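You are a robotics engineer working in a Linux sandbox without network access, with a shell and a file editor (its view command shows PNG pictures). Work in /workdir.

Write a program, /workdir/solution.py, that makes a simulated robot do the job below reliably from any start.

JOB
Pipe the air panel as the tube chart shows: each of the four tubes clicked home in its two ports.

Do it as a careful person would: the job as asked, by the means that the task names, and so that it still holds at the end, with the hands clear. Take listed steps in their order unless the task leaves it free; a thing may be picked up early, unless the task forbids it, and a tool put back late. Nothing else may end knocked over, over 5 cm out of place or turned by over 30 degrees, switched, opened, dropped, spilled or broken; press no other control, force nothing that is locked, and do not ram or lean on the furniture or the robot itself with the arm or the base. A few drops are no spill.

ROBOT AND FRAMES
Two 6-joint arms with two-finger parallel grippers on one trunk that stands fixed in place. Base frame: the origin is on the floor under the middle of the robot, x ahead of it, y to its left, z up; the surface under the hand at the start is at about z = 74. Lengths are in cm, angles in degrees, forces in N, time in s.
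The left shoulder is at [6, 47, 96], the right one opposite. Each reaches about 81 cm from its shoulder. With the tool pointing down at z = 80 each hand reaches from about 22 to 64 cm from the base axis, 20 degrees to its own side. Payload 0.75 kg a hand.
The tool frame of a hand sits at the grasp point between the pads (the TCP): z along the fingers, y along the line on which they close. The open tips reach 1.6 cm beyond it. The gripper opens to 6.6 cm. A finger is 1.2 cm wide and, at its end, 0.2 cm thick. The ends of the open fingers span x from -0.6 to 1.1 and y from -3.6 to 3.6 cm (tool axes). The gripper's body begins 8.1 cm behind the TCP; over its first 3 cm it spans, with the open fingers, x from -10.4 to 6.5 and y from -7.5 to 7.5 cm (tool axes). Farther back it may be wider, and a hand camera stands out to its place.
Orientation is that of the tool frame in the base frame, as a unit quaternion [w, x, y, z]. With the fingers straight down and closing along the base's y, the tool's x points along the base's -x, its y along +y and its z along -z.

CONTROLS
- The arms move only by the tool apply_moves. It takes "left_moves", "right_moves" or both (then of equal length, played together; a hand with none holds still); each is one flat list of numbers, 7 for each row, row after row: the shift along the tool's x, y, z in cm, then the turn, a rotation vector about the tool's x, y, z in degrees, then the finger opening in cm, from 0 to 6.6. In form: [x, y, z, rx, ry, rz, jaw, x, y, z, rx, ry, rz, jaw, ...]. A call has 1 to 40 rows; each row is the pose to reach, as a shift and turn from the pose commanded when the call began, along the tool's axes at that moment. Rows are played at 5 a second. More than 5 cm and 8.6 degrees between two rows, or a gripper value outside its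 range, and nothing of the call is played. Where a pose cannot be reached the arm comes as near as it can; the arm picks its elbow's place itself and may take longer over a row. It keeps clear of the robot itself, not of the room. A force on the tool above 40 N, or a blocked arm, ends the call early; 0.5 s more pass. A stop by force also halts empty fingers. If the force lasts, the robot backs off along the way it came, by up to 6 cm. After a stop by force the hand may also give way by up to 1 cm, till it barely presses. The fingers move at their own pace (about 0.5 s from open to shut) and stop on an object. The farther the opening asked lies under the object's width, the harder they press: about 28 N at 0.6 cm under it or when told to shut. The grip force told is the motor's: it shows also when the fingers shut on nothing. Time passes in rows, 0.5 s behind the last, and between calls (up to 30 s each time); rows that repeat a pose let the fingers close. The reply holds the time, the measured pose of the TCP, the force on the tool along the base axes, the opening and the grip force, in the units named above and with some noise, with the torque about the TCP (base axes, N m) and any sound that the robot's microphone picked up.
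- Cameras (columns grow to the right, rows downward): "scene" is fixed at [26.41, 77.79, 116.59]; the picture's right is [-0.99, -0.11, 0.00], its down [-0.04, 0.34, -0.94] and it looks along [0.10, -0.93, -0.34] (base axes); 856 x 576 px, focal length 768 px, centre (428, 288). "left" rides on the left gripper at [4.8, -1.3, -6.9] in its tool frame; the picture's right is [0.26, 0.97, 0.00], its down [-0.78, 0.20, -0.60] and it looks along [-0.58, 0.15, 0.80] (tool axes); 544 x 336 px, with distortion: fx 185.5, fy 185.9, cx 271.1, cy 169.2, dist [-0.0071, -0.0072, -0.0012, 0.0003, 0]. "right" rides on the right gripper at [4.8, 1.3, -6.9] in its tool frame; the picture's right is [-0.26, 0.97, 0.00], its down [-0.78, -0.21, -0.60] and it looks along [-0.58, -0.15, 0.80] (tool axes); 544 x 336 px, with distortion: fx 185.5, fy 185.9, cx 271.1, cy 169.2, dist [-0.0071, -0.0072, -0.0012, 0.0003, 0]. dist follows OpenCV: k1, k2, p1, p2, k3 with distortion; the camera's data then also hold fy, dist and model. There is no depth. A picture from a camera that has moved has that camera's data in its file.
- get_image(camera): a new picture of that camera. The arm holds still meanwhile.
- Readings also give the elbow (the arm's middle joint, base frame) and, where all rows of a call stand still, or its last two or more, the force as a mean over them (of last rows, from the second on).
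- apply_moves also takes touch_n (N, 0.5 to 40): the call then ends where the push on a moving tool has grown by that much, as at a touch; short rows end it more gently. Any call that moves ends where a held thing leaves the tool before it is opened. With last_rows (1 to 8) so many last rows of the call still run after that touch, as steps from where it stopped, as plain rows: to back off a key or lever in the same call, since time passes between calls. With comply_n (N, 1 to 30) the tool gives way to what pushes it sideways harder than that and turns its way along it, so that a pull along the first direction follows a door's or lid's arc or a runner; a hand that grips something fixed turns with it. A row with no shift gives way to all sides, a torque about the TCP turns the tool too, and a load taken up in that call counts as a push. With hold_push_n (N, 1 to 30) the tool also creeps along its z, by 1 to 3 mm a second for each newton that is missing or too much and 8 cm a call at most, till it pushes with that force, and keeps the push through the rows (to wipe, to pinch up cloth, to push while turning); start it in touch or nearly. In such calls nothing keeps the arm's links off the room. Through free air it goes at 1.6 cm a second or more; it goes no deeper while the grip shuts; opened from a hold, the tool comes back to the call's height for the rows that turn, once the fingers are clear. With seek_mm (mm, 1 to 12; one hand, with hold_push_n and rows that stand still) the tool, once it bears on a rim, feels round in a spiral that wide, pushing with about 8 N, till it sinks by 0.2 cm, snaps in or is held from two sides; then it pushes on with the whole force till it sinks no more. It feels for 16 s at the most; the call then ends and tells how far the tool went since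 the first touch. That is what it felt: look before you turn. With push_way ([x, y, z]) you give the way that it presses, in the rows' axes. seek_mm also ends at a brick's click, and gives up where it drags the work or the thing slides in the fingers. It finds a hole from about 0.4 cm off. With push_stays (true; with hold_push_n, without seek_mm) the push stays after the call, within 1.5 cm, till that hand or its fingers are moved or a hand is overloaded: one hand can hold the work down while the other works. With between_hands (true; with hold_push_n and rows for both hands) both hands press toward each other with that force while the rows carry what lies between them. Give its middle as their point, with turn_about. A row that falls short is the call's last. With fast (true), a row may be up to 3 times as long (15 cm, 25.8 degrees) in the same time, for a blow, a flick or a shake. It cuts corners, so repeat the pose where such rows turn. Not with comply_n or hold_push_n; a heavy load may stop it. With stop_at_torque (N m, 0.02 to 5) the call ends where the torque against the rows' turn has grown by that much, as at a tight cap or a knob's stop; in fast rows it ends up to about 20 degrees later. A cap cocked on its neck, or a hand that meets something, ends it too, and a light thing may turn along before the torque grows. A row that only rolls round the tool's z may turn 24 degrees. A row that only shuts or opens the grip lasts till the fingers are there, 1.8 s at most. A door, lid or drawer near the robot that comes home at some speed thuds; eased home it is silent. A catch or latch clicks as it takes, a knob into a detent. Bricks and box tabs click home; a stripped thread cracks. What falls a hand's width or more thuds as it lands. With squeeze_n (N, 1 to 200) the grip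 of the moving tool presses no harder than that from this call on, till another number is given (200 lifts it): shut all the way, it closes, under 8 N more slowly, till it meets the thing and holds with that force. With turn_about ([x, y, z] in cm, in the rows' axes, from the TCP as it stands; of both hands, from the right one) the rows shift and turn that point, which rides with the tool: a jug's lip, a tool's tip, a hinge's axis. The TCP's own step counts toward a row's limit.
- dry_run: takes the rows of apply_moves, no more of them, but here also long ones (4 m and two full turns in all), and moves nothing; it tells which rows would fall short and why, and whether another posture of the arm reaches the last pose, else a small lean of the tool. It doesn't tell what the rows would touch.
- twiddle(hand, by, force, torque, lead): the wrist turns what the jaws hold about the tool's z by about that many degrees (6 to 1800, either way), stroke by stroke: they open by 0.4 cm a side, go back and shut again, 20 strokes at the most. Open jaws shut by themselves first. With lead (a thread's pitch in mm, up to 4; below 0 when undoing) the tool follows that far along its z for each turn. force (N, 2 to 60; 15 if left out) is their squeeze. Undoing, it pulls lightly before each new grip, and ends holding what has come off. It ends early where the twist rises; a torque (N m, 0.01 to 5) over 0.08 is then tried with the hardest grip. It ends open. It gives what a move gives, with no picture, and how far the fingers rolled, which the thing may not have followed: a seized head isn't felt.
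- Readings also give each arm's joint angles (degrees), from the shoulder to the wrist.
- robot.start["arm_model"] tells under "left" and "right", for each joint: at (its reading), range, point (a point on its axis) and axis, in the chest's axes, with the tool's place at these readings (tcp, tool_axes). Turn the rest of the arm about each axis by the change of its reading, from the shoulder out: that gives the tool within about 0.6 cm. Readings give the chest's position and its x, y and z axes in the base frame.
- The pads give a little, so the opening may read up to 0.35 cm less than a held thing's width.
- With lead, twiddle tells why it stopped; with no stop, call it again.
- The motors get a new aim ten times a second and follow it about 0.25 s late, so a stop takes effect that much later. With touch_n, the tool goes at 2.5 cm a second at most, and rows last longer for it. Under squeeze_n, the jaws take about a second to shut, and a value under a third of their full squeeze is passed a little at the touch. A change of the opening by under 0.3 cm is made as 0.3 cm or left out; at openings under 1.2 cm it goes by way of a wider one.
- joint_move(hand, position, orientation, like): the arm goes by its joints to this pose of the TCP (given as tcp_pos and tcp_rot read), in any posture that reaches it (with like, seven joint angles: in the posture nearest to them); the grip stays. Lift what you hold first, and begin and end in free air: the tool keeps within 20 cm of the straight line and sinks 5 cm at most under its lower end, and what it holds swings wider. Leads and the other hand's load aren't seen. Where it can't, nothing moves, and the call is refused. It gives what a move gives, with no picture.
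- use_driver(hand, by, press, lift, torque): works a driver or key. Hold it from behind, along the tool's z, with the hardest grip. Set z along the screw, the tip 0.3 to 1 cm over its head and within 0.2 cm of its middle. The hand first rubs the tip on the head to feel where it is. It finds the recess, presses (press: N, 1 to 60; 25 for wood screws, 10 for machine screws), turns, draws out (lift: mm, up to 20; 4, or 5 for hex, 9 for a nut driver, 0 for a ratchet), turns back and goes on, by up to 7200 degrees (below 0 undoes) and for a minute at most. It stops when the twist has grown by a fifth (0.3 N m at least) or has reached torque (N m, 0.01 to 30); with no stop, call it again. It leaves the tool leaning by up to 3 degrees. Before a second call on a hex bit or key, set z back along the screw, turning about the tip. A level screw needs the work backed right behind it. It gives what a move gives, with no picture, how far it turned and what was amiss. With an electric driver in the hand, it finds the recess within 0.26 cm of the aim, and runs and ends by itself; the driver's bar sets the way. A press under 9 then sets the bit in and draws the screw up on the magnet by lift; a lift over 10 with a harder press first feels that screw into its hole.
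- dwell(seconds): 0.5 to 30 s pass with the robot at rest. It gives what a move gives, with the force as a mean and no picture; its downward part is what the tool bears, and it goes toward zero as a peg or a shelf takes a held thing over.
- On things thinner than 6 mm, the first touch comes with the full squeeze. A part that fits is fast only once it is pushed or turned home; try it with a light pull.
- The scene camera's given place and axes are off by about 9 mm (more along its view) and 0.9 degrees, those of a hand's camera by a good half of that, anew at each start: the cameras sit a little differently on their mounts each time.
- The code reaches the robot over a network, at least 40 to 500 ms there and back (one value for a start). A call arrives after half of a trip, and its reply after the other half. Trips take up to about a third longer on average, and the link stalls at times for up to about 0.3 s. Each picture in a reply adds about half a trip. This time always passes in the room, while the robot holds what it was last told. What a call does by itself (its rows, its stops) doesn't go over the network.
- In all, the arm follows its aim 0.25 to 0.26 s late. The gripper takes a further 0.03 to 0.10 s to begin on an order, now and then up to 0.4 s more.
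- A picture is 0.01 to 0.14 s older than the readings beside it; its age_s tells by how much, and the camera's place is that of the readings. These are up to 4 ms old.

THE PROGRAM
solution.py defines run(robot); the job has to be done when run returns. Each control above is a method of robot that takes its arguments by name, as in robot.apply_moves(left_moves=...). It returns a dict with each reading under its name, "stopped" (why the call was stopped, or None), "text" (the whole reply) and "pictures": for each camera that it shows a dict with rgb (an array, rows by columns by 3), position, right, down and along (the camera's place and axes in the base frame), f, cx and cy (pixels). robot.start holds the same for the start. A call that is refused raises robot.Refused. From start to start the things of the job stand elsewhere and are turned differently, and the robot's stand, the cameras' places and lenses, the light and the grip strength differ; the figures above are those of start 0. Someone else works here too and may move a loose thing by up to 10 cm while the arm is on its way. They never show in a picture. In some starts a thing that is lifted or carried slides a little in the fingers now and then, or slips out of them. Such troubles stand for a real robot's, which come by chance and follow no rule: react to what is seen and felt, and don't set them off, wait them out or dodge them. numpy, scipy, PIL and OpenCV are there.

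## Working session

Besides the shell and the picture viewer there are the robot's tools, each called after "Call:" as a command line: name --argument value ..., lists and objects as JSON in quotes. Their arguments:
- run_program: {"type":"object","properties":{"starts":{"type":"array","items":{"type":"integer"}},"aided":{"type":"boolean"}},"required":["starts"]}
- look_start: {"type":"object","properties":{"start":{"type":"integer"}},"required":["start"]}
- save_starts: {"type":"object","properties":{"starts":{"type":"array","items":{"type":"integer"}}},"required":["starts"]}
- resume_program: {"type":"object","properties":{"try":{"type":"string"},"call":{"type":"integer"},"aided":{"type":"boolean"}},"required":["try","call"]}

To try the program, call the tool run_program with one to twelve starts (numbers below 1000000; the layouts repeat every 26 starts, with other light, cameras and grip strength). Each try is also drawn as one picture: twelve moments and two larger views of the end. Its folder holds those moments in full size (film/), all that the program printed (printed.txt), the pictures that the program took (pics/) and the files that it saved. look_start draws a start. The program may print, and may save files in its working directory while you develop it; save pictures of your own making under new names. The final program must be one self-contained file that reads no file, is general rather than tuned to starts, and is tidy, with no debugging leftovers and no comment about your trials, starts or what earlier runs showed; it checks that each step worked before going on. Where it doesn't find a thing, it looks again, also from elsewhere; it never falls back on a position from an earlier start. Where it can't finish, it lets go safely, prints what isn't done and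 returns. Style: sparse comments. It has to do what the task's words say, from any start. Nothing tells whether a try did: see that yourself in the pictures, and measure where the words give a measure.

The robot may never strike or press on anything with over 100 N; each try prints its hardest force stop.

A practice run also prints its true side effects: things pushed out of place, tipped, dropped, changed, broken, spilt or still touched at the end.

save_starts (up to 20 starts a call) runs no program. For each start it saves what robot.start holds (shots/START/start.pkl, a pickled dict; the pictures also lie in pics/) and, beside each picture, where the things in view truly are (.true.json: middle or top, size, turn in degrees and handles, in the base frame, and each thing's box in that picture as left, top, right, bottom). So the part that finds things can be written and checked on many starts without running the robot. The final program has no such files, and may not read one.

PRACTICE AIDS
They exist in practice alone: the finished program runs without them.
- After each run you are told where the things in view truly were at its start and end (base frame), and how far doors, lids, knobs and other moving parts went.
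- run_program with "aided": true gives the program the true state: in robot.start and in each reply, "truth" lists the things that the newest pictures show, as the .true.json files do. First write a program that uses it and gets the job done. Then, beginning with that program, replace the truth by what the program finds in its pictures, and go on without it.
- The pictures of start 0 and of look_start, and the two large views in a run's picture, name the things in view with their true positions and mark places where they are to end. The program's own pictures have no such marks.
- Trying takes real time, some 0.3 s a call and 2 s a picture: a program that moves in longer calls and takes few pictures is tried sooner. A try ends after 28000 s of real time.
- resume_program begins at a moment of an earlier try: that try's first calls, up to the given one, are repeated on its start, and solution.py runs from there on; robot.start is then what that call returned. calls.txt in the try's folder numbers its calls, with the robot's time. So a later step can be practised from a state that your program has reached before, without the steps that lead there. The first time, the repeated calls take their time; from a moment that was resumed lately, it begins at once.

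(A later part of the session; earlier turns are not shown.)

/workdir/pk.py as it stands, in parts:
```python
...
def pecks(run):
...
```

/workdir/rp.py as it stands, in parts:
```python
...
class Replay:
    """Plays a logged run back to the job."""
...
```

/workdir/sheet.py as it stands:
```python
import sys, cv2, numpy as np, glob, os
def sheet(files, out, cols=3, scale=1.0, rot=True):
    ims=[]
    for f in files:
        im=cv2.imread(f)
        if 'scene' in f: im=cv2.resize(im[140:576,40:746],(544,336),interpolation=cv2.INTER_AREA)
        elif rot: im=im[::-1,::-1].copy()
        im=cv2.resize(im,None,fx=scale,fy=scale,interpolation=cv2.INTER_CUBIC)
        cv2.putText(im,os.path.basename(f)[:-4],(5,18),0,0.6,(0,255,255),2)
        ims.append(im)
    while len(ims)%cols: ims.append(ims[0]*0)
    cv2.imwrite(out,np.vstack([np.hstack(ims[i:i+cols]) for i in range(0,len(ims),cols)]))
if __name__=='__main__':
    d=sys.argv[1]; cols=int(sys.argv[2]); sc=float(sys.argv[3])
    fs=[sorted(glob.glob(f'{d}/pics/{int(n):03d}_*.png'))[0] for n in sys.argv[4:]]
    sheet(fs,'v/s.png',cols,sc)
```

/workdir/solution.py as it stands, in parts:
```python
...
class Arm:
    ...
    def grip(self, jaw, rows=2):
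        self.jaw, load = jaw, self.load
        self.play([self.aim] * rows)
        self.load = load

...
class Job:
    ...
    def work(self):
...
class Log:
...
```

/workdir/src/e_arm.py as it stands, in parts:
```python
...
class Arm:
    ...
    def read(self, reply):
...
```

```bash
cd /workdir && awk '$1>=351 && $1<=404' runs/015_start0/notes.txt | grep -vE 'look|path' | cut -c1-130; python3 pk.py runs/015_start14 runs/015_start2 runs/015_start6 runs/015_start8 | cut -c3-90
```

```text
351 p91 771s ==== pipe right yellow [37.10 -1.22 75.60] 76 [0.44 0.16 -0.88] X 3.53
356 p92 782s   plug [37.24 -1.18 75.44] [-0.84 -0.25 -0.47] 0.87 off [-0.79 0.16 3.76] [1.20 0.49 -2.64]
358 p93 786s   plug [37.23 -1.19 75.48] [-0.84 -0.25 -0.47] 0.83 off [0.32 0.02 0.04] [-0.00 0.44 -0.07]
359 p93 789s   down [-0.28 -0.14 0.46]
360 p93 792s   down [0.08 -0.02 -0.06] [-3.00 -3.80 1.00]
361 p93 793s   grip 1.35
363 p94 796s   held [0.37 -0.05 0.92] 71.95 0.58 1.35
363 p94 796s       est-truth rad/tan/z [0.23 -0.04 -0.11] tilt 57.56 61
363 p94 796s insert X 20 1.98
367 p96 804s   held [0.18 -0.08 1.11] 70.55 0.47 1.35
367 p96 804s   both [0.45 -0.01 0.82] 73.32 0.43 [36, 19]
367 p96 804s       est-truth rad/tan/z [0.05 -0.02 -0.03] tilt 1.89 4
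367 p96 804s   tip [-0.39 -0.20 2.35] tilt 1.89 along 0.11 bite 0.96
370 p98 809s   held [0.42 -0.01 0.89] 74.25 0.50 1.35
370 p98 809s   both [0.45 -0.00 0.81] 76.33 0.45 [37, 20]
370 p98 809s       est-truth rad/tan/z [-0.05 0.06 -0.01] tilt 1.23 3
370 p98 809s   tip [-0.10 -0.02 1.17] tilt 1.23 along 0.13 bite 0.96
371 p98 813s     at [0.04 -0.05 0.35]
372 p98 816s     at [-0.00 0.04 0.29]
373 p98 819s    peck [-0.01 0.01 -0.18] [-0.10 -2.30 3.10]
376 p100 821s   held [0.49 0.01 0.80] 75.53 0.39 1.35
376 p100 821s   both [0.43 0.00 0.84] 77.34 0.45 [39, 19]
376 p100 821s       est-truth rad/tan/z [-0.04 0.02 -0.01] tilt 2.45 3
376 p100 821s   tip [-0.03 -0.07 0.47] tilt 2.45 along 0.13 bite 0.94
377 p100 826s     at [-0.03 0.03 0.30]
378 p100 829s    peck [-0.01 -0.03 -0.23] [-0.70 -2.30 2.70]
379 p100 832s     in [-0.00 0.01 -0.38] [-4.30 -6.60 6.70]
380 p100 835s     in [0.04 0.02 -0.39] [-4.10 -6.00 8.20]
381 p100 838s     in [0.10 0.04 -0.42] [-2.80 -6.00 9.20]
382 p100 841s     in [0.13 0.04 -0.45] [-1.80 -2.40 9.60]
383 p100 844s     in [0.17 0.06 -0.50] [-0.90 -1.70 12.20]
386 p102 847s   held [0.02 -0.12 1.28] 72.14 0.54 1.35
386 p102 847s   both [0.42 -0.11 0.93] 74.70 0.20 [6, 20]
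386 p102 847s       est-truth rad/tan/z [0.12 -0.03 0.03] tilt 1.72 5
386 p102 847s   tip [0.29 -0.09 0.21] tilt 1.72 along 0.13 bite 0.84
387 p102 852s     at [-0.14 0.06 0.47]
388 p102 854s     at [0.08 0.08 0.54]
389 p102 856s     at [-0.03 -0.06 0.18]
390 p102 860s    peck [0.05 -0.05 -0.02] [-3.20 -4.00 5.70]
391 p102 862s     more [0.06 -0.04 -0.01] [-0.60 -1.70 7.80]
394 p104 865s   held [0.08 -0.12 1.23] 68.20 0.52 1.35
394 p104 865s   both [0.42 -0.09 0.94] 72.73 0.24 [12, 19]
394 p104 865s       est-truth rad/tan/z [0.16 -0.05 0.00] tilt 1.42 5
394 p104 865s   tip [0.18 0.00 0.58] tilt 1.42 along 0.12 bite 0.84
395 p104 870s     at [0.12 -0.04 0.46]
396 p104 872s     at [-0.06 0.03 0.35]
397 p104 876s    peck [0.13 -0.08 0.01] [-2.60 -4.60 4.10]
398 p104 878s     more [0.14 -0.08 0.02] [2.00 2.90 8.10]
401 p106 881s   held [0.10 -0.11 1.21] 67.85 0.55 1.35
401 p106 881s   both [0.38 -0.07 0.95] 73.09 0.39 [30, 20]
401 p106 881s       est-truth rad/tan/z [0.16 -0.06 -0.02] tilt 2.17 6
401 p106 881s   tip [-0.01 -0.22 0.46] tilt 2.17 along 0.11 bite 0.83
402 p106 886s     at [0.04 0.00 0.48]
403 p106 889s    peck [0.05 0.08 0.02] [-1.20 -4.10 5.50]
404 p106 892s     more [0.05 0.08 0.01] [1.30 1.20 8.70]
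art14 24 A l -30.0 true rad/tan 0.03 -0.04 z 81.4 tilt 2 OK [-0.22 -0.43 -0.47]
art14 79 PUSH r 70.0 true rad/tan -0.04 -0.00 z 81.6 tilt 5  [-0.08 -0.11]
art14 89 PUSH r 70.0 true rad/tan -0.23 -0.07 z 81.6 tilt 5  [0.   0.01]
art14 96 PUSH r 70.0 true rad/tan 0.18 -0.03 z 81.5 tilt 5 OK [-0.09 -0.35 -0.46]
art14 108 PUSH r 70.0 true rad/tan 0.15 0.06 z 81.5 tilt 8  [-0.14 -0.21 -0.33]
art14 119 PUSH r 70.0 true rad/tan -0.01 -0.10 z 81.6 tilt 10  [-0.06 -0.07]
art14 126 PUSH r 70.0 true rad/tan -0.45 -0.05 z 81.6 tilt 10  [-0.03 -0.02]
art14 133 PUSH r 70.0 true rad/tan 0.24 0.10 z 81.5 tilt 10  [-0.12 -0.16]
art14 142 PUSH r 70.0 true rad/tan -0.08 0.09 z 81.6 tilt 10  [-0.01 -0.01]
art14 151 PUSH r 70.0 true rad/tan -0.55 -0.08 z 81.6 tilt 10  [-0.02 -0.04]
art14 157 PUSH r 70.0 true rad/tan -0.37 0.30 z 81.6 tilt 10  [-0.03 -0.03]
art14 163 PUSH r 70.0 true rad/tan 0.18 -0.03 z 81.4 tilt 10  [-0.21 -0.32 -0.34]
art14 173 PUSH r 70.0 true rad/tan 0.18 -0.03 z 81.5 tilt 11  [-0.13 -0.18]
art14 181 PUSH r 70.0 true rad/tan -0.10 -0.13 z 81.6 tilt 11  [-0.05 -0.05]
art14 188 PUSH r 70.0 true rad/tan -0.74 0.17 z 81.0 tilt 12 OK [-0.62 -1.28]
art14 199 PUSH r 70.0 true rad/tan -0.80 0.04 z 81.2 tilt 12 OK [-0.45 -1.21]
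art14 207 PUSH r 70.0 true rad/tan -0.74 0.17 z 81.3 tilt 12 OK [-0.38 -1.05]
art14 246 PUSH r 70.0 true rad/tan 0.05 0.03 z 81.4 tilt 1 OK [-0.14 -0.41 -0.74]
art14 324 B r -25.0 true rad/tan 0.07 0.09 z 81.3 tilt 3 OK [-0.25 -0.39 -0.43]
art14 373 PULL r 60.0 true rad/tan -0.04 -0.01 z 81.4 tilt 2 OK [-0.13 -0.31 -0.68]
art14 463 X r -15.0 true rad/tan 0.11 -0.02 z 81.5 tilt 1  [-0.06 -0.09]
art14 469 X r -15.0 true rad/tan 0.04 -0.14 z 81.5 tilt 1  [-0.08 -0.12]
art14 475 X r -15.0 true rad/tan 0.14 -0.12 z 81.5 tilt 1 OK [-0.02 -0.34 -0.72]
art14 527 PEDAL l -25.0 true rad/tan 0.07 -0.15 z 81.4 tilt 1 OK [-0.15 -0.38 -0.75]
art14 610 P r -25.0 true rad/tan -0.02 0.05 z 81.3 tilt 2 OK [-0.21 -0.33 -0.37]
tart2 25 A r 80.0 true rad/tan -0.05 -0.01 z 81.5 tilt 1  [-0.14 -0.17]
tart2 33 A r 80.0 true rad/tan -0.07 0.09 z 81.5 tilt 1 OK [-0.11 -0.3  -0.69]
tart2 86 PUSH r 60.0 true rad/tan 0.08 0.18 z 81.6 tilt 0  [-0.02 -0.02]
tart2 92 PUSH r 60.0 true rad/tan 0.01 -0.10 z 81.5 tilt 0  [-0.11 -0.14]
tart2 98 PUSH r 60.0 true rad/tan -0.04 -0.01 z 81.5 tilt 0  [-0.15 -0.17]
tart2 106 PUSH r 60.0 true rad/tan 0.10 -0.05 z 81.5 tilt 0  [-0.08 -0.1 ]
tart2 113 PUSH r 60.0 true rad/tan -0.05 0.21 z 81.6 tilt 0  [ 0.04 -0.07]
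tart2 120 PUSH r 60.0 true rad/tan 0.13 0.09 z 81.6 tilt 0  [-0.01 -0.01]
tart2 127 PUSH r 60.0 true rad/tan -0.09 0.08 z 81.5 tilt 0  [-0.1  -0.11]
tart2 134 PUSH r 60.0 true rad/tan 0.32 -0.03 z 81.6 tilt 1  [0.01 0.02]
tart2 141 PUSH r 60.0 true rad/tan -0.21 -0.11 z 81.6 tilt 0  [0.01 0.  ]
tart2 149 PUSH r 60.0 true rad/tan -0.23 0.11 z 81.6 tilt 0  [-0.01 -0.  ]
tart2 156 PUSH r 60.0 true rad/tan 0.18 0.00 z 81.6 tilt 0  [0.01 0.  ]
tart2 164 PUSH r 60.0 true rad/tan 0.01 -0.10 z 81.5 tilt 0 OK [-0.09 -0.41 -0.79]
tart2 216 PEDAL l 35.0 true rad/tan -0.03 -0.05 z 81.4 tilt 1 OK [-0.15 -0.29 -0.44]
tart2 269 X r 30.0 true rad/tan -0.02 -0.04 z 81.3 tilt 1 OK [-0.26 -0.43 -0.5 ]
tart2 322 P r 30.0 true rad/tan -0.02 -0.04 z 81.2 tilt 1 OK [-0.39 -0.51 -0.79]
tart2 477 B r 65.0 true rad/tan -0.05 -0.02 z 81.4 tilt 2  [-0.18]
tart2 484 B r 65.0 true rad/tan -0.00 -0.11 z 81.5 tilt 2 OK [-0.1  -0.31 -0.7 ]
tart6 26 A r 25.0 true rad/tan -0.02 -0.05 z 81.3 tilt 1 OK [-0.32 -0.45 -0.49]
tart6 87 PUSH l -70.0 true rad/tan -0.06 0.01 z 81.4 tilt 1  [-0.17]
tart6 94 PUSH l -70.0 true rad/tan 0.03 -0.02 z 81.4 tilt 1  [-0.17]
tart6 103 PUSH l -70.0 true rad/tan -0.09 -0.08 z 81.5 tilt 1  [-0.09 -0.12]
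tart6 109 PUSH l -70.0 true rad/tan 0.03 -0.02 z 81.5 tilt 1 OK [-0.14 -0.44 -0.81]
tart6 160 P l -75.0 true rad/tan 0.02 -0.11 z 81.6 tilt 5  [-0.03 -0.04]
tart6 169 P l -75.0 true rad/tan -0.07 -0.08 z 81.5 tilt 5  [-0.16]
tart6 176 P l -75.0 true rad/tan -0.00 -0.21 z 81.6 tilt 5 OK [-0.05 -0.29 -0.5 ]
tart6 230 AIR l -40.0 true rad/tan 0.24 -0.14 z 81.6 tilt 3  [ 0.   -0.01]
tart6 236 AIR l -40.0 true rad/tan 0.31 -0.08 z 81.6 tilt 3  [-0.01 -0.01]
tart6 245 AIR l -40.0 true rad/tan 0.18 0.08 z 81.6 tilt 3  [-0.01 -0.02]
tart6 251 AIR l -40.0 true rad/tan 0.17 -0.06 z 81.6 tilt 3  [ 0.   -0.01]
tart6 261 AIR l -40.0 true rad/tan 0.03 -0.05 z 81.5 tilt 3 OK [ 0.02 -0.25 -0.65]
tart6 317 PEDAL l -60.0 true rad/tan -0.08 -0.07 z 81.5 tilt 3 OK [-0.15 -0.29 -0.48]
tart6 372 X l -20.0 true rad/tan 0.02 -0.05 z 81.5 tilt 2  [-0.19]
tart6 378 X l -20.0 true rad/tan 0.15 -0.11 z 81.5 tilt 3  [-0.15]
tart6 386 X l -20.0 true rad/tan 0.05 -0.14 z 81.3 tilt 3 OK [-0.28 -0.45 -0.51]
tart6 436 B l -25.0 true rad/tan 0.02 -0.05 z 81.4 tilt 1 OK [-0.25 -0.47 -0.82]
tart6 488 PULL r 65.0 true rad/tan 0.09 -0.06 z 81.4 tilt 4  [-0.15]
tart6 496 PULL r 65.0 true rad/tan -0.04 -0.01 z 81.5 tilt 4  [-0.02 -0.05]
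tart6 505 PULL r 65.0 true rad/tan 0.18 -0.01 z 81.5 tilt 3  [-0.03 -0.12]
tart6 512 PULL r 65.0 true rad/tan -0.22 -0.09 z 81.6 tilt 4  [0.05 0.05]
tart6 519 PULL r 65.0 true rad/tan 0.54 -0.07 z 81.6 tilt 3  [0.05 0.06]
tart6 528 PULL r 65.0 true rad/tan -0.17 0.04 z 81.6 tilt 2  [0.15 0.06]
tart6 536 PULL r 65.0 true rad/tan 0.36 -0.15 z 81.6 tilt 1  [0.13 0.15]
tart6 544 PULL r 65.0 true rad/tan -0.26 -0.00 z 81.6 tilt 2  [0.15 0.15]
tart6 552 PULL r 65.0 true rad/tan -0.31 -0.13 z 81.6 tilt 2  [0.14 0.15]
tart6 558 PULL r 65.0 true rad/tan 0.18 -0.01 z 81.6 tilt 2  [0.1  0.08]
tart6 568 PULL r 65.0 true rad/tan -0.35 -0.04 z 81.6 tilt 2  [0.17 0.16]
tart6 576 PULL r 65.0 true rad/tan 0.09 -0.06 z 81.5 tilt 2  [-0.   -0.04]
tart6 582 PULL r 65.0 true rad/tan 0.45 0.11 z 81.6 tilt 2  [0.16 0.16]
tart6 589 PULL r 65.0 true rad/tan -0.45 -0.09 z 81.6 tilt 3  [0.15 0.15]
tart6 595 PULL r 65.0 true rad/tan 0.05 0.03 z 81.4 tilt 2  [-0.04 -0.08]
tart6 603 PULL r 65.0 true rad/tan 0.32 0.16 z 81.6 tilt 0  [0.15 0.16]
tart6 611 PULL r 65.0 true rad/tan 0.05 0.03 z 81.5 tilt 1 OK [ 0.02 -0.24 -0.61]
tart8 25 PUSH l 20.0 true rad/tan 0.07 -0.07 z 81.5 tilt 1 OK [-0.08 -0.39 -0.79]
tart8 97 P l 35.0 true rad/tan -0.09 -0.12 z 81.5 tilt 1 OK [-0.14 -0.44 -0.78]
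tart8 152 AIR l -60.0 true rad/tan 0.10 0.05 z 81.5 tilt 2 OK [-0.06 -0.33 -0.73]
tart8 222 PEDAL l 40.0 true rad/tan -0.03 -0.19 z 81.4 tilt 2  [-0.15]
tart8 227 PEDAL l 40.0 true rad/tan 0.04 -0.11 z 81.3 tilt 2 OK [-0.21 -0.38 -0.44]
tart8 280 X l 25.0 true rad/tan 0.07 -0.09 z 81.5 tilt 0 OK [-0.08 -0.37 -0.52]
tart8 607 B r 30.0 true rad/tan -0.03 -0.04 z 81.5 tilt 3  [-0.15]
tart8 613 B r 30.0 true rad/tan -0.03 -0.04 z 81.5 tilt 3  [-0.12 -0.17]
tart8 623 B r 30.0 true rad/tan 0.06 -0.09 z 81.5 tilt 3  [-0.17]
tart8 632 B r 30.0 true rad/tan 0.06 -0.09 z 81.2 tilt 3 OK [-0.4  -0.47 -0.49]
```

```bash
cd /workdir && cat > pk2.py <<'EOF'
import sys,re,numpy as np
from pk import *
for r in sys.argv[1:]:
    N=open(r+'/notes.txt').read().split('\n')
    for p in pecks(r):
        if min(p['zs'])>-0.2: continue
        i=[k for k,l in enumerate(N) if l.split()[:1]==[str(p['call'])] and 'peck' in l][0]
        s=''
        for k in N[i:i+8]:
            u=k.split()
            if u[3] not in('peck','more','in') or k.count('[')<2: break
            a,b=[np.array(x.split(),float) for x in re.findall(r'\[([^\]]*)\]',k)]
            s+=' %s%.2f/%.0f,%.0f'%(u[3][0],-a[2],b[2],np.linalg.norm(b[:2]))
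        print(r[-2:],p['call'],p['port'],p['tilt'],s)
EOF
python3 pk2.py runs/015_start*
```

```text
t0 47 A 2  p0.14/4,2 m0.32/4,6 i0.75/6,4 i0.77/8,10 i0.75/10,10 i0.76/10,2 i0.78/14,11
t0 136 PUSH 2  p0.24/3,2 i0.45/4,1 i0.51/8,8 i0.75/6,3 i0.78/10,8 i0.86/12,9
t0 197 P 2  p0.14/3,3 m0.24/6,5 i0.40/4,2 i0.49/6,4 i0.69/4,2 i0.79/11,8 i0.84/12,2
t0 269 AIR 1  p0.12/4,5 m0.33/3,4 i0.80/5,6 i0.81/8,11 i0.83/12,12 i0.83/10,2 i0.84/14,10
t0 321 PEDAL 0  p0.13/2,2 m0.39/4,2 i0.75/2,1 i0.79/6,4 i0.83/7,3 i0.87/10,7 i0.90/11,2
t0 378 X 3  p0.23/3,2 i0.38/7,8 i0.39/8,7 i0.42/9,7 i0.45/10,3 i0.50/12,2
t0 546 X 3  p0.13/3,5 m0.36/4,1 i0.48/5,2 i0.49/8,7 i0.51/11,11 i0.70/12,11 i0.73/13,9
t1 34 A 1  p0.05/4,1 m0.39/5,3 i0.73/4,1 i0.81/6,7 i0.82/7,7 i0.84/10,3 i0.91/11,9
t1 181 PUSH 2  p0.02/4,6 m0.32/7,1 i0.70/3,5 i0.71/7,10 i0.76/9,7 i0.78/10,5 i0.81/11,4
t1 239 B 1  p0.26/4,4 i0.34/4,2 i0.43/5,1 i0.77/6,5 i0.82/8,2 i0.87/9,5
t1 300 PULL 2  p0.13/3,4 m0.22/5,4 i0.69/3,4 i0.72/10,11 i0.74/9,10 i0.78/12,4 i0.79/13,1
t1 415 P 2  p0.14/2,2 m0.22/7,0 i0.49/3,2 i0.51/7,3 i0.75/4,2 i0.82/8,1 i0.91/10,3
t1 518 AIR 3  p0.14/4,2 m0.29/4,6 i0.44/4,1 i0.69/6,4 i0.70/11,8 i0.73/13,9 i0.75/17,11
t1 571 PEDAL 1  p0.27/3,4 i0.40/5,4 i0.51/8,6 i0.74/8,6 i0.79/11,6 i0.83/13,6
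t1 631 X 2  p0.09/3,4 m0.32/4,3 i0.43/4,3 i0.44/8,5 i0.50/9,4 i0.72/11,7 i0.73/13,7
14 24 A 2  p0.22/2,2 i0.43/6,7 i0.47/7,9 i0.47/8,9 i0.63/10,5 i0.66/13,6
14 96 PUSH 5  p0.09/5,5 m0.35/5,1 i0.46/7,9 i0.49/11,9 i0.53/12,12 i0.52/13,4 i0.52/12,2
14 108 PUSH 8  p0.14/2,2 m0.21/5,4 i0.33/4,5 i0.35/8,8 i0.39/10,3 i0.43/12,4 i0.47/12,0
14 163 PUSH 10  p0.21/2,2 i0.32/4,5 i0.34/8,8 i0.37/8,6 i0.37/10,6 i0.40/11,6
14 188 PUSH 12  p0.62/1,3 i1.28/2,5
14 199 PUSH 12  p0.45/1,2 i1.21/-0,4
14 207 PUSH 12  p0.38/0,2 i1.05/0,3
14 246 PUSH 1  p0.14/4,4 m0.41/5,4 i0.74/5,5 i0.76/10,11 i0.77/11,11 i0.78/11,4 i0.81/15,11
14 324 B 3  p0.25/2,3 i0.39/4,4 i0.43/8,5 i0.46/10,6 i0.72/10,7 i0.73/15,10
14 373 PULL 2  p0.13/1,1 m0.31/4,3 i0.68/3,3 i0.70/9,9 i0.72/12,11 i0.72/11,8 i0.74/15,11
14 475 X 1  p0.02/5,5 m0.34/6,1 i0.72/6,8 i0.74/9,11 i0.79/11,12 i0.82/13,17 i0.88/16,14
14 527 PEDAL 1  p0.15/5,5 m0.38/5,3 i0.75/7,11 i0.76/10,14 i0.78/13,15 i0.77/14,9 i0.78/13,6
14 610 P 2  p0.21/3,4 i0.33/6,6 i0.37/5,5 i0.44/9,8 i0.68/9,7 i0.69/12,8
t2 33 A 1  p0.11/2,2 m0.30/4,6 i0.69/3,2 i0.78/8,8 i0.79/10,11 i0.82/11,7 i0.85/12,4
t2 164 PUSH 0  p0.09/5,7 m0.41/5,4 i0.79/5,8 i0.81/9,11 i0.82/11,12 i0.83/12,13 i0.84/13,4
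t2 216 PEDAL 1  p0.15/2,1 m0.29/5,2 i0.44/5,2 i0.49/6,3 i0.76/8,4 i0.83/11,8 i0.85/12,6
t2 269 X 1  p0.26/3,2 i0.43/6,7 i0.50/8,8 i0.75/8,7 i0.76/10,11 i0.78/13,2
t2 322 P 1  p0.39/3,4 i0.51/7,10 i0.79/8,9 i0.89/10,9
t2 484 B 2  p0.10/3,2 m0.31/4,5 i0.70/6,9 i0.70/11,11 i0.72/12,13 i0.75/14,13 i0.74/14,3
t6 26 A 1  p0.32/4,5 i0.45/8,12 i0.49/7,10 i0.52/10,4 i0.68/9,1 i0.70/12,1
t6 109 PUSH 1  p0.14/5,5 m0.44/5,2 i0.81/5,10 i0.84/6,10 i0.88/10,10
t6 176 P 5  p0.05/5,3 m0.29/5,4 i0.50/6,4 i0.53/10,9 i0.62/11,10 i0.73/11,8 i0.77/13,8
t6 261 AIR 3  p-0.02/7,8 m0.25/5,5 i0.65/5,8 i0.69/8,8 i0.74/9,3 i0.77/9,1 i0.79/12,2
t6 317 PEDAL 3  p0.15/3,3 m0.29/4,6 i0.48/4,3 i0.72/7,6 i0.78/10,9 i0.83/13,8 i0.86/12,1
t6 386 X 3  p0.28/2,2 i0.45/9,10 i0.51/10,8 i0.70/10,6 i0.73/14,13 i0.74/12,2
t6 436 B 1  p0.25/3,2 i0.47/5,8 i0.82/6,4 i0.86/11,12 i0.85/10,5 i0.89/12,3
t6 611 PULL 1  p-0.02/2,2 m0.24/6,3 i0.61/4,7 i0.66/7,9 i0.67/10,11 i0.68/11,10 i0.67/13,11
t8 25 PUSH 1  p0.08/4,2 m0.39/6,2 i0.79/5,3 i0.80/7,9 i0.81/10,11 i0.82/10,10 i0.84/12,5
t8 97 P 1  p0.14/3,5 m0.44/6,2 i0.78/4,5 i0.80/9,7 i0.83/11,10 i0.84/11,8 i0.91/14,12
t8 152 AIR 2  p0.06/5,5 m0.33/4,3 i0.73/3,4 i0.76/9,9 i0.79/10,8 i0.82/12,10 i0.86/12,8
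t8 227 PEDAL 2  p0.21/2,4 i0.38/5,5 i0.44/7,6 i0.69/8,7 i0.72/11,7 i0.81/12,8
t8 280 X 0  p0.08/2,4 m0.37/5,1 i0.52/3,4 i0.54/7,5 i0.87/9,6 i0.89/9,5
t8 632 B 3  p0.40/4,5 i0.47/8,10 i0.49/8,7 i0.51/7,1 i0.61/9,1 i0.66/14,3
```

```bash
cd /workdir && awk '$1>=54 && $1<=135' runs/015_start14/notes.txt | grep -vE 'path| at ' | cut -c1-130; cat ps.py
```

```text
 54 p14 103s ==== pipe right red [40.50 -27.64 75.05] 52 [0.33 0.25 -0.91] PUSH 4.30
 59 p15 113s   look right 76 [-0.27 -0.09 -0.25]
 59 p15 113s   plug [40.40 -27.61 75.20] [-0.94 -0.02 -0.34] 0.83 off [-1.71 0.04 2.71] [-0.61 0.12 1.69]
 61 p16 116s   look right 48 [0.00 0.00 -0.03]
 61 p16 116s   plug [40.42 -27.62 75.14] [-0.94 -0.02 -0.34] 0.88 off [-0.00 -0.19 0.15] [-0.22 0.54 0.05]
 62 p16 119s   down [-0.12 -0.12 0.37]
 63 p16 122s   down [-0.07 -0.04 0.02] [-2.20 -1.20 1.40]
 64 p16 123s   grip 1.35
 66 p17 126s   look right 97 [-0.03 0.00 0.03]
 66 p17 126s   held [0.26 -0.02 1.13] 51.89 0.70 1.35
 66 p17 126s       est-truth rad/tan/z [-0.09 -0.03 -0.00] tilt 69.84 71
 66 p17 126s insert PUSH 70 3.56
 69 p18 133s   look right 147 [-0.19 0.10 0.01]
 70 p19 133s   held [0.24 -0.03 1.18] 49.30 0.66 1.35
 70 p19 133s   both [0.22 -0.03 1.21] 48.22 0.55 [58, 4]
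 70 p19 133s       est-truth rad/tan/z [0.17 0.02 0.04] tilt 2.82 2
 70 p19 133s   tip [-0.17 0.12 2.52] tilt 2.82 along -0.04 bite 0.61
 72 p20 137s   look right 141 [-0.01 -0.03 -0.01]
 73 p21 137s   held [0.29 -0.01 1.10] 53.37 0.66 1.35
 73 p21 137s   both [0.28 -0.02 1.11] 53.51 0.51 [55, 5]
 73 p21 137s       est-truth rad/tan/z [0.10 -0.07 -0.00] tilt 0.38 4
 73 p21 137s   tip [0.08 -0.06 0.98] tilt 0.38 along -0.04 bite 0.61
 79 p21 152s    peck [0.02 0.05 -0.08] [-2.70 -1.90 4.00]
 80 p21 155s     more [0.03 0.07 -0.11] [3.00 2.10 6.00]
 82 p22 157s   look right 146 [-0.01 -0.02 0.05]
 83 p23 157s   held [0.28 -0.01 1.11] 52.95 0.66 1.35
 83 p23 157s   both [0.19 -0.06 1.37] 54.21 0.45 [45, 6]
 83 p23 157s       est-truth rad/tan/z [0.17 0.01 0.01] tilt 0.57 5
 83 p23 157s   tip [-0.18 0.01 0.49] tilt 0.57 along -0.04 bite 0.61
 89 p23 173s    peck [0.04 -0.01 0.00] [-4.60 -4.10 5.60]
 90 p23 176s     more [0.08 0.02 0.01] [-0.60 0.30 7.40]
 92 p24 178s   look right 146 [0.02 -0.00 0.01]
 93 p25 178s   held [0.30 -0.02 1.09] 53.60 0.70 1.35
 93 p25 178s   both [0.34 0.02 0.94] 52.00 0.49 [51, 6]
 93 p25 178s       est-truth rad/tan/z [0.12 -0.06 0.02] tilt 0.77 5
 93 p25 178s   tip [-0.04 -0.16 0.50] tilt 0.77 along -0.04 bite 0.61
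 96 p25 187s    peck [0.01 0.02 -0.09] [-3.80 -2.60 5.10]
 97 p25 190s     more [0.00 -0.05 -0.35] [-0.20 0.90 4.80]
 98 p25 193s     in [0.07 -0.01 -0.46] [-6.70 -5.30 7.20]
 99 p25 196s     in [0.10 0.05 -0.49] [-7.20 -4.80 11.10]
100 p25 198s     in [0.16 0.16 -0.53] [-9.90 -5.90 11.70]
101 p25 201s     in [0.15 0.15 -0.52] [-3.40 -1.80 13.30]
102 p25 204s     in [0.13 0.16 -0.52] [-1.90 0.00 12.10]
104 p26 206s   look right 158 [0.00 -0.00 0.00]
105 p27 206s   held [0.24 -0.02 1.13] 50.01 0.64 1.35
105 p27 206s   both [0.25 -0.02 1.11] 51.36 0.52 [53, 6]
105 p27 206s       est-truth rad/tan/z [0.23 -0.01 -0.01] tilt 0.11 8
105 p27 206s   tip [0.27 0.37 0.47] tilt 0.11 along -0.04 bite 0.61
108 p27 215s    peck [0.02 0.03 -0.14] [-1.40 -1.30 2.30]
109 p27 218s     more [0.06 0.05 -0.21] [2.90 2.00 4.60]
110 p27 221s     in [0.11 0.10 -0.33] [-4.40 -2.50 4.30]
111 p27 224s     in [0.15 0.15 -0.35] [-6.30 -4.30 8.30]
112 p27 226s     in [0.12 0.17 -0.39] [-3.00 -1.00 9.50]
113 p27 229s     in [0.14 0.17 -0.43] [-3.20 -2.40 12.30]
114 p27 232s     in [0.15 0.17 -0.47] [-0.10 -0.20 11.60]
116 p28 234s   look right 158 [-0.03 0.02 0.00]
117 p29 234s   held [0.24 -0.02 1.10] 52.63 0.57 1.35
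117 p29 234s   both [0.26 -0.02 1.09] 54.98 0.49 [50, 6]
117 p29 234s       est-truth rad/tan/z [0.21 -0.03 0.02] tilt 0.08 9
117 p29 234s   tip [0.18 0.45 0.50] tilt 0.08 along -0.04 bite 0.61
119 p29 241s    peck [0.07 -0.05 -0.06] [-3.70 -0.40 2.40]
120 p29 244s     more [0.09 0.00 -0.07] [1.20 0.40 7.90]
122 p30 246s   look right 146 [0.02 -0.01 -0.01]
123 p31 246s   held [0.28 -0.01 1.07] 57.11 0.65 1.35
123 p31 246s   both [0.27 -0.01 1.08] 57.39 0.55 [57, 6]
123 p31 246s       est-truth rad/tan/z [0.24 0.01 -0.03] tilt 0.13 9
123 p31 246s   tip [0.16 0.19 0.55] tilt 0.13 along -0.04 bite 0.61
126 p31 255s    peck [0.07 0.05 -0.03] [-3.40 -0.80 3.80]
127 p31 258s     more [0.08 0.06 -0.02] [-0.50 -0.30 7.60]
129 p32 260s   look right 141 [-0.02 -0.01 -0.00]
130 p33 260s   held [0.28 -0.02 1.06] 55.85 0.56 1.35
130 p33 260s   both [0.28 -0.02 1.06] 56.37 0.46 [48, 5]
130 p33 260s       est-truth rad/tan/z [0.21 -0.01 -0.03] tilt 0.74 10
130 p33 260s   tip [-0.04 -0.27 0.45] tilt 0.74 along -0.04 bite 0.61
133 p33 269s    peck [-0.03 0.10 -0.12] [-0.80 -0.30 3.00]
134 p33 272s     more [0.01 0.07 -0.16] [2.10 0.70 7.10]
# ps.py run cols scale p-numbers...  (p numbers as in notes)
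import sys,glob
from sheet import sheet
d='runs/'+sys.argv[1]
F=sorted((f for f in glob.glob(f'{d}/pics/*.png') if not f.split('/')[-1].startswith('000_')),key=lambda f:int(f.split('/')[-1].split('_')[0]))
sheet([F[int(n)-1] for n in sys.argv[4:]],'v/s.png',int(sys.argv[2]),float(sys.argv[3]))
```

```bash
cd /workdir && python3 ps.py 015_start14 2 1.3 20 21 32 33
```

```text
(no output)
```

View /workdir/v/s.png

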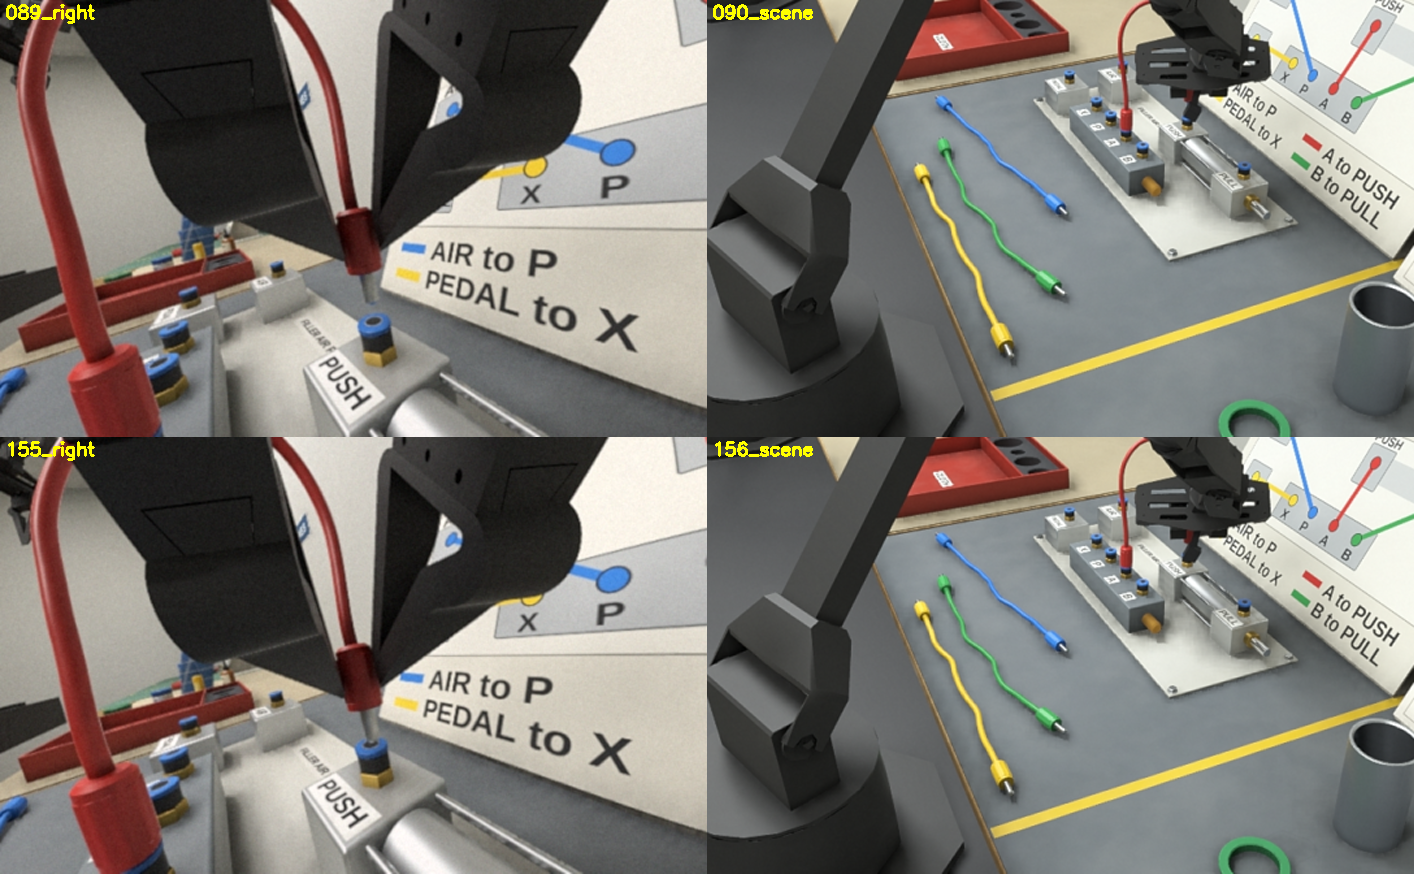

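```bash
cd /workdir && cat lib.py rp.py collect.py hset.py h5.py
```

```text
import glob, pickle, numpy as np, os
for _f in sorted(glob.glob('/workdir/src/[a-x]_*.py')): exec(compile(open(_f).read(),_f,'exec'))
np.set_printoptions(precision=2,suppress=True,linewidth=170)
def load(i): return pickle.load(open(f'/workdir/shots/{i}/start.pkl','rb'))
def grid(ims,cols,out='v/z.png'):
    ims=list(ims)
    while len(ims)%cols: ims.append(ims[0]*0)
    cv2.imwrite(out,np.vstack([np.hstack(ims[i:i+cols]) for i in range(0,len(ims),cols)]))
def canvas(v,k=2): return cv2.resize(np.clip(v.rgb,0,255).astype(np.uint8)[...,::-1],None,fx=k,fy=k,interpolation=cv2.INTER_CUBIC)
def dots(im,px,k=2,col=(255,0,255),r=0):
    for q in np.reshape(px,(-1,2)):
        cv2.circle(im,(int(round((q[0]+.5)*k-.5)),int(round((q[1]+.5)*k-.5))),r,col,-1)
from lib import *
import re
class Replay:
    """Plays a logged run back to the job."""
    class Refused(Exception): pass
    class End(BaseException): pass
    def __init__(self, d, upto=10**9):
        self.log=pickle.load(open(f'runs/{d}/log.pkl','rb')); self.start=self.log[0][2]; self.i=0; self.k=0; self.upto=upto
        self.files=sorted((f for f in glob.glob(f'runs/{d}/pics/*.png') if not f.split('/')[-1].startswith('000_')),key=lambda f:int(f.split('/')[-1].split('_')[0]))
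    def __getattr__(self,name):
        def g(**kw):
            self.i+=1
            if self.i>=len(self.log) or self.i>self.upto: raise Replay.End()
            n,k,out=self.log[self.i]
            if n!=name or k.get('camera')!=kw.get('camera'): print('diverged at',self.i,n,name); raise Replay.End()
            if name=='get_image':
                out=dict(out); c=kw['camera']; out['pictures']={c:dict(out['pictures'][c],rgb=cv2.imread(self.files[self.k])[...,::-1].copy())}; self.k+=1
            return out
        return g
# replays a run with its own solution.py and stores every in-hand situation
import sys,types,pickle,numpy as np
from rp import Replay
d=sys.argv[1]; m=types.ModuleType('m'); exec(open(f'runs/{d}/solution.py').read(),m.__dict__)
rb=Replay(d); robot=m.Log(rb); out=[]; orig=m.Job.in_hand
def pack(v): return dict(p=v.p,R=v.R,f=v.f,c=v.c,k=v.k)
def in_hand(self,arm,held,views,*a,**k):
    T=[t for t in robot.items[-1][2].get('truth') or [] if t['name']==held.colour+' tube plug']
    rec=dict(call=rb.i,files=rb.files[rb.k-len(views):rb.k],views=[pack(v) for v in views],p=arm.p,R=arm.R,opening=arm.opening,side=arm.side,colour=held.colour,
        held=(held.c,held.a),truth=T,origin=self.panel.origin.copy(),PR=self.panel.R,filled=dict(self.panel.filled))
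    out.append(rec); f=orig(self,arm,held,views,*a,**k); rec['fit']=(f.c,f.a); return f
m.Job.in_hand=in_hand
try: m.Job(robot).work()
except Replay.End: pass
pickle.dump(out,open(f'runs/{d}/hand.pkl','wb')); print(d,len(out),rb.i,len(rb.log))
from hand import *
def dataset(runs):
    out=[]
    for d in runs:
        log=pickle.load(open(f'runs/{d}/log.pkl','rb'))
        for r in pickle.load(open(f'runs/{d}/hand.pkl','rb')):
            if len(r['views'])<2 or not r['truth']: continue
            arm,pan,views,mid,T=situation(r)
            tube=[t for t in log[r['call']][2]['truth'] if t['name']==r['colour']+' air tube']
            if not tube: continue
            ends=np.array(tube[0]['corners']); c=np.array(T['centre']); e=ends[np.argmin(np.linalg.norm(ends-c,axis=1))]
            rough=pan.R@unit(c-e)
            th=np.radians(np.arange(10,130,.25)); A=np.c_[np.sin(th),0*th,np.cos(th)]; W=A@arm.R.T
            tilt=angle(W,-UP); k=np.argmin((np.maximum(np.abs(tilt-T['tilt'])-.3,0)/.7)**2+(angle(W,rough)/2.5)**2)
            m=arm.R.T@(mid-arm.p); truth=Plug(r['colour'],m-.7*A[k],A[k])
            # keep crops small
            out.append(dict(name=f"{d}:{r['call']}",r=r,truth=truth))
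    return out
def report(name,E,tags=None):
    E=np.array(E); print('%-22s n=%d'%(name,len(E)),' '.join('%s %.2f±%.2f(%.2f)'%(k,np.median(E[:,i]),1.48*np.median(np.abs(E[:,i]-np.median(E[:,i]))),np.percentile(np.abs(E[:,i]),90)) for i,k in enumerate(['tipR','tipT','tipZ','midR','slant'])))
def err(arm,f,t):
    h=unit(arm.R[:,2]*[1,1,0]); e=arm.R@(f.at(TIP)-t.at(TIP)); m=arm.R@(f.at(.7)-t.at(.7))
    return [e@h,e@np.cross(UP,h),e[2],m@h,np.degrees(np.arctan2(f.a[0],f.a[2])-np.arctan2(t.a[0],t.a[2]))]
if __name__=='__main__':
    D=dataset(sys.argv[1:]); pickle.dump([(x['name'],x['r'],x['truth'].c,x['truth'].a) for x in D],open('hset.pkl','wb')); print(len(D))
from hset import *
D=pickle.load(open('hset.pkl','rb')); rng=np.random.default_rng(0); R={}; N={}
for name,r,c,a in D[::2]:
    arm,pan,views,mid,T=situation(r); t=Plug(r['colour'],c,a); V=[arm.on_held(v) for v in views]
    bl=angle(arm.R[:,2]*[1,1,0],(views[1].p-arm.p)*[1,1,0])>110
    g=Plug(t.colour,t.c+rng.normal(size=3)*[.25,0,.25],rot([0,rng.normal()*.12,0])@t.a); g.c[1]=0
    own=g.fitted(V[:1],firmness([.5,.05,.5],[2,10,2]),(9,6,4,3,2,2))
    f=own.fitted(V,firmness([.5,.05,.5],[2,10,2]),(5,4,3,2,2,2),(.15,1.5))
    R.setdefault(str(bl)+name[:11],[]).append(err(arm,f,t)); N.setdefault(bl,[]).append(f.agreed[1]); R.setdefault('own'+name[:11],[]).append(err(arm,own,t))
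for kk,v in sorted(R.items()): report(kk,v)
print('   edges',np.percentile(N[False],[0,10,50,90]),np.percentile(N[True],[50,90,100]))
```

```bash
cd /workdir && for a in "0 82 115" "1 330 405"; do set -- $a; echo "### $1"; awk -v a=$2 -v b=$3 '$1>=a && $1<=b' runs/015_start$1/notes.txt | grep -vE 'path| at |look|seat|found' | cut -c1-130; done
```

```text
### 0
 82 p20 186s ==== pipe right red [40.55 -23.83 75.57] 52 [0.35 0.37 -0.86] PUSH 1.66
 87 p21 198s   plug [40.55 -23.91 75.55] [-0.58 -0.64 -0.51] 0.91 off [-1.80 -0.32 3.03] [-0.97 -0.07 0.71]
 89 p22 202s   plug [40.52 -23.92 75.62] [-0.59 -0.63 -0.51] 0.91 off [0.07 -0.03 0.21] [0.02 0.08 -0.27]
 90 p22 206s   down [-0.12 -0.14 0.49]
 91 p22 208s   down [0.00 -0.04 0.00] [-2.20 -2.20 1.80]
 92 p22 210s   grip 1.35
 94 p23 212s   held [-0.08 -0.01 1.59] 59.14 0.83 1.35
 94 p23 212s       est-truth rad/tan/z [-0.09 -0.00 -0.09] tilt 66.47 71
 94 p23 212s insert PUSH 70 1.06
 98 p25 220s   held [-0.05 -0.01 1.60] 61.91 0.51 1.35
 98 p25 220s   both [-0.08 0.00 1.47] 64.29 0.38 [15, 31]
 98 p25 220s       est-truth rad/tan/z [0.08 0.06 0.00] tilt 5.11 5
 98 p25 220s   tip [-0.20 -0.51 2.59] tilt 5.11 along -0.18 bite 0.19
 98 p25 220s !!!! trouble the plug has slid in the fingers
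 98 p25 220s lay 3.69 [30.62 -12.61 76.52]
115 p29 250s ==== pipe right red [29.24 -13.83 75.09] 52 [0.19 0.29 -0.94] PUSH 1.94
### 1
330 p86 662s ==== pipe left blue [33.22 -7.15 74.76] 52 [0.00 0.00 -1.00] P 2.88
335 p87 676s   plug [33.25 -7.19 74.78] [-0.01 -1.00 0.00] 0.94 off [-1.86 0.34 2.64] [-0.24 -0.04 -3.20]
337 p88 680s   plug [33.28 -7.21 74.80] [-0.01 -1.00 -0.00] 0.90 off [-0.16 -0.16 0.22] [0.24 0.28 -0.18]
338 p88 683s   down [-0.14 -0.02 0.56]
339 p88 686s   down [-0.00 0.04 0.05] [-1.50 3.10 2.90]
340 p88 687s   grip 1.36
342 p89 690s   held [0.26 0.04 1.26] 49.80 0.78 1.36
342 p89 690s       est-truth rad/tan/z [-0.01 0.00 -0.05] tilt 87.60 90
342 p89 690s insert P 25 1.76
346 p91 700s   held [0.31 0.01 1.18] 52.73 0.78 1.36
346 p91 700s   both [0.23 0.04 1.28] 54.42 0.65 [59, 25]
346 p91 700s       est-truth rad/tan/z [0.11 0.05 0.08] tilt 4.92 3
346 p91 700s   tip [-0.47 -0.24 2.47] tilt 4.92 along 0.02 bite 0.52
349 p93 704s   held [0.29 0.01 1.20] 51.49 0.77 1.36
349 p93 704s   both [0.00 0.07 1.92] 55.45 0.33 [21, 20]
349 p93 704s       est-truth rad/tan/z [0.75 0.13 -0.18] tilt 1.09 2
349 p93 704s   tip [0.79 0.27 1.10] tilt 1.09 along 0.19 bite -0.14
349 p93 704s !!!! trouble the plug has slid in the fingers
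349 p93 704s lay 3.14 [37.28 27.40 76.74]
366 p97 735s ==== pipe left blue [36.49 27.16 74.76] 65 [0.00 0.00 -1.00] None 5.79
371 p98 747s   plug [36.24 27.12 74.81] [-0.95 0.31 -0.00] 0.60 off [-1.53 0.23 3.38] [0.59 0.80 -4.28]
373 p99 750s   plug [36.12 26.82 74.77] [-0.97 0.24 -0.00] 0.72 off [-0.29 -0.24 -0.09] [-0.43 -0.52 3.76]
375 p99 756s   down [0.14 -0.36 1.25]
376 p99 758s   down [0.46 -0.43 1.01] [-2.50 0.60 26.30]
377 p99 760s   grip 1.28
379 p100 762s !!!! trouble the plug left the fingers
390 p103 774s ==== pipe left blue [30.38 21.16 74.76] 60 [0.00 0.00 -1.00] P 2.92
395 p104 786s   plug [30.27 21.30 74.86] [-0.63 0.78 -0.00] 0.93 off [-1.44 0.07 3.29] [0.45 0.56 -3.05]
397 p105 789s   plug [30.28 21.30 74.96] [-0.63 0.78 -0.00] 0.90 off [0.08 -0.02 -0.18] [-0.12 -0.34 -0.68]
398 p105 792s   down [0.00 -0.04 0.38]
399 p105 795s   down [-0.33 0.44 -0.09] [-1.90 2.40 2.80]
400 p105 796s   grip 1.36
402 p106 799s   held [-0.19 0.04 0.94] 53.05 0.81 1.36
402 p106 799s       est-truth rad/tan/z [0.06 -0.05 -0.11] tilt 83.86 86
402 p106 799s insert P 30 1.61
```

```bash
cd /workdir && cat hand.py; cat > collect.py <<'EOF'
# replays a run with its own solution.py and stores every in-hand situation
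import sys,types,pickle,numpy as np
from rp import Replay
d=sys.argv[1]; m=types.ModuleType('m'); exec(open(f'runs/{d}/solution.py').read(),m.__dict__)
rb=Replay(d); robot=m.Log(rb); out=[]; orig=m.Job.check_hold; opick=m.Job.pick; grip=[0]
def pack(v): return dict(p=v.p,R=v.R,f=v.f,c=v.c,k=v.k)
def pick(self,*a):
    grip[0]+=1; return opick(self,*a)
def check_hold(self,arm,views,*a,**k):
    held=arm.held
    T=[t for t in robot.items[-1][2].get('truth') or [] if t['name']==held.colour+' tube plug']
    rec=dict(call=rb.i,files=rb.files[rb.k-len(views):rb.k],views=[pack(v) for v in views],p=arm.p,R=arm.R,opening=arm.opening,side=arm.side,colour=held.colour,
        held=(held.c,held.a),truth=T,origin=self.panel.origin.copy(),PR=self.panel.R,filled=dict(self.panel.filled),grip=grip[0])
    out.append(rec); orig(self,arm,views,*a,**k); rec['fit']=(arm.held.c,arm.held.a)
m.Job.check_hold=check_hold; m.Job.pick=pick
try: m.Job(robot).work()
except Replay.End: pass
pickle.dump(out,open(f'runs/{d}/hand.pkl','wb')); print(d,len(out),rb.i,len(rb.log))
EOF
time (for s in 0 1 14; do python3 collect.py 015_start$s; done & for s in 2 6 8; do python3 collect.py 015_start$s; done; wait)
```

```text
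from lib import *
import sys
def getview(f,d):
    v=View(dict(position=d['p'],right=d['R'][:,0],down=d['R'][:,1],along=d['R'][:,2],f=d['f'][0],fy=d['f'][1],cx=d['c'][0],cy=d['c'][1],dist=d['k'],rgb=cv2.imread(f)[...,::-1].copy())); return v
def situation(r):
    arm=Arm.__new__(Arm); arm.p,arm.R,arm.opening=r['p'],r['R'],r['opening']; arm.sign=1 if r['side']=='right' else -1
    pan=Panel(r['origin'],0); pan.R=r['PR']; pan.filled=r['filled']; o=pan.origin
    O=np.array([47.3+5*round((o[0]-47.3)/5),5*round((o[1]+.2)/5)-.2,0])
    T=min(r['truth'],key=lambda t:np.linalg.norm(pan.world(t['centre']-O)-arm.p)) if r['truth'] else None
    mid=pan.world(T['centre']-O) if T else None
    return arm,pan,[getview(f,d) for f,d in zip(r['files'],r['views'])],mid,T
def crop(v,centre,half,k,marks=(),flip=False):
    c=np.round(v.project(centre)).astype(int); x0,y0=c-half
    M=np.array([[k,0,-k*x0+(k-1)/2],[0,k,-k*y0+(k-1)/2]],float)
    im=cv2.warpAffine((255*np.clip(v.rgb/255,0,1)**.7).astype(np.uint8)[...,::-1].copy(),M,(int(2*half*k),)*2,flags=cv2.INTER_CUBIC)
    for X,col in marks:
        for q in np.reshape(v.project(X),(-1,2)): cv2.circle(im,tuple(np.round(M@np.r_[q,1]).astype(int).tolist()),1,col,-1)
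    return im[::-1,::-1].copy() if flip else im
if __name__=='__main__':
    ims=[]
    for a in sys.argv[1:]:
        d,call=a.split(':'); R=pickle.load(open(f'runs/{d}/hand.pkl','rb')); r=min(R,key=lambda r:abs(r['call']-int(call)))
        arm,pan,views,mid,T=situation(r); c,ax=r['fit']; fit=Plug('red',arm.at(c),arm.R@ax)
        tr=Plug('red',mid+0.7*UP,-UP)
        for v,half,k in zip(views,(50,30),(3,5)):
            im=crop(v,fit.at(.5),half,k,[(v.outline(fit.body(),3)[0],(255,0,255)),(v.outline(tr.body(),3)[0],(0,255,255))],half==50)
            cv2.putText(im,'%s t%s'%(a[4:],T['tilt']),(3,14),0,.5,(255,255,255),1); ims.append(im)
    grid(ims,4)
not clicked: ['B', 'PULL']
015_start0 55 576 577
not clicked: ['AIR', 'PULL']
015_start2 39 570 571
not clicked: []
015_start1 58 660 661
not clicked: []
015_start6 60 639 640
not clicked: ['AIR']
015_start14 52 637 638
not clicked: ['A', 'PULL']
015_start8 30 782 783
real	4m52.555s
user	8m21.019s
sys	0m2.554s
```

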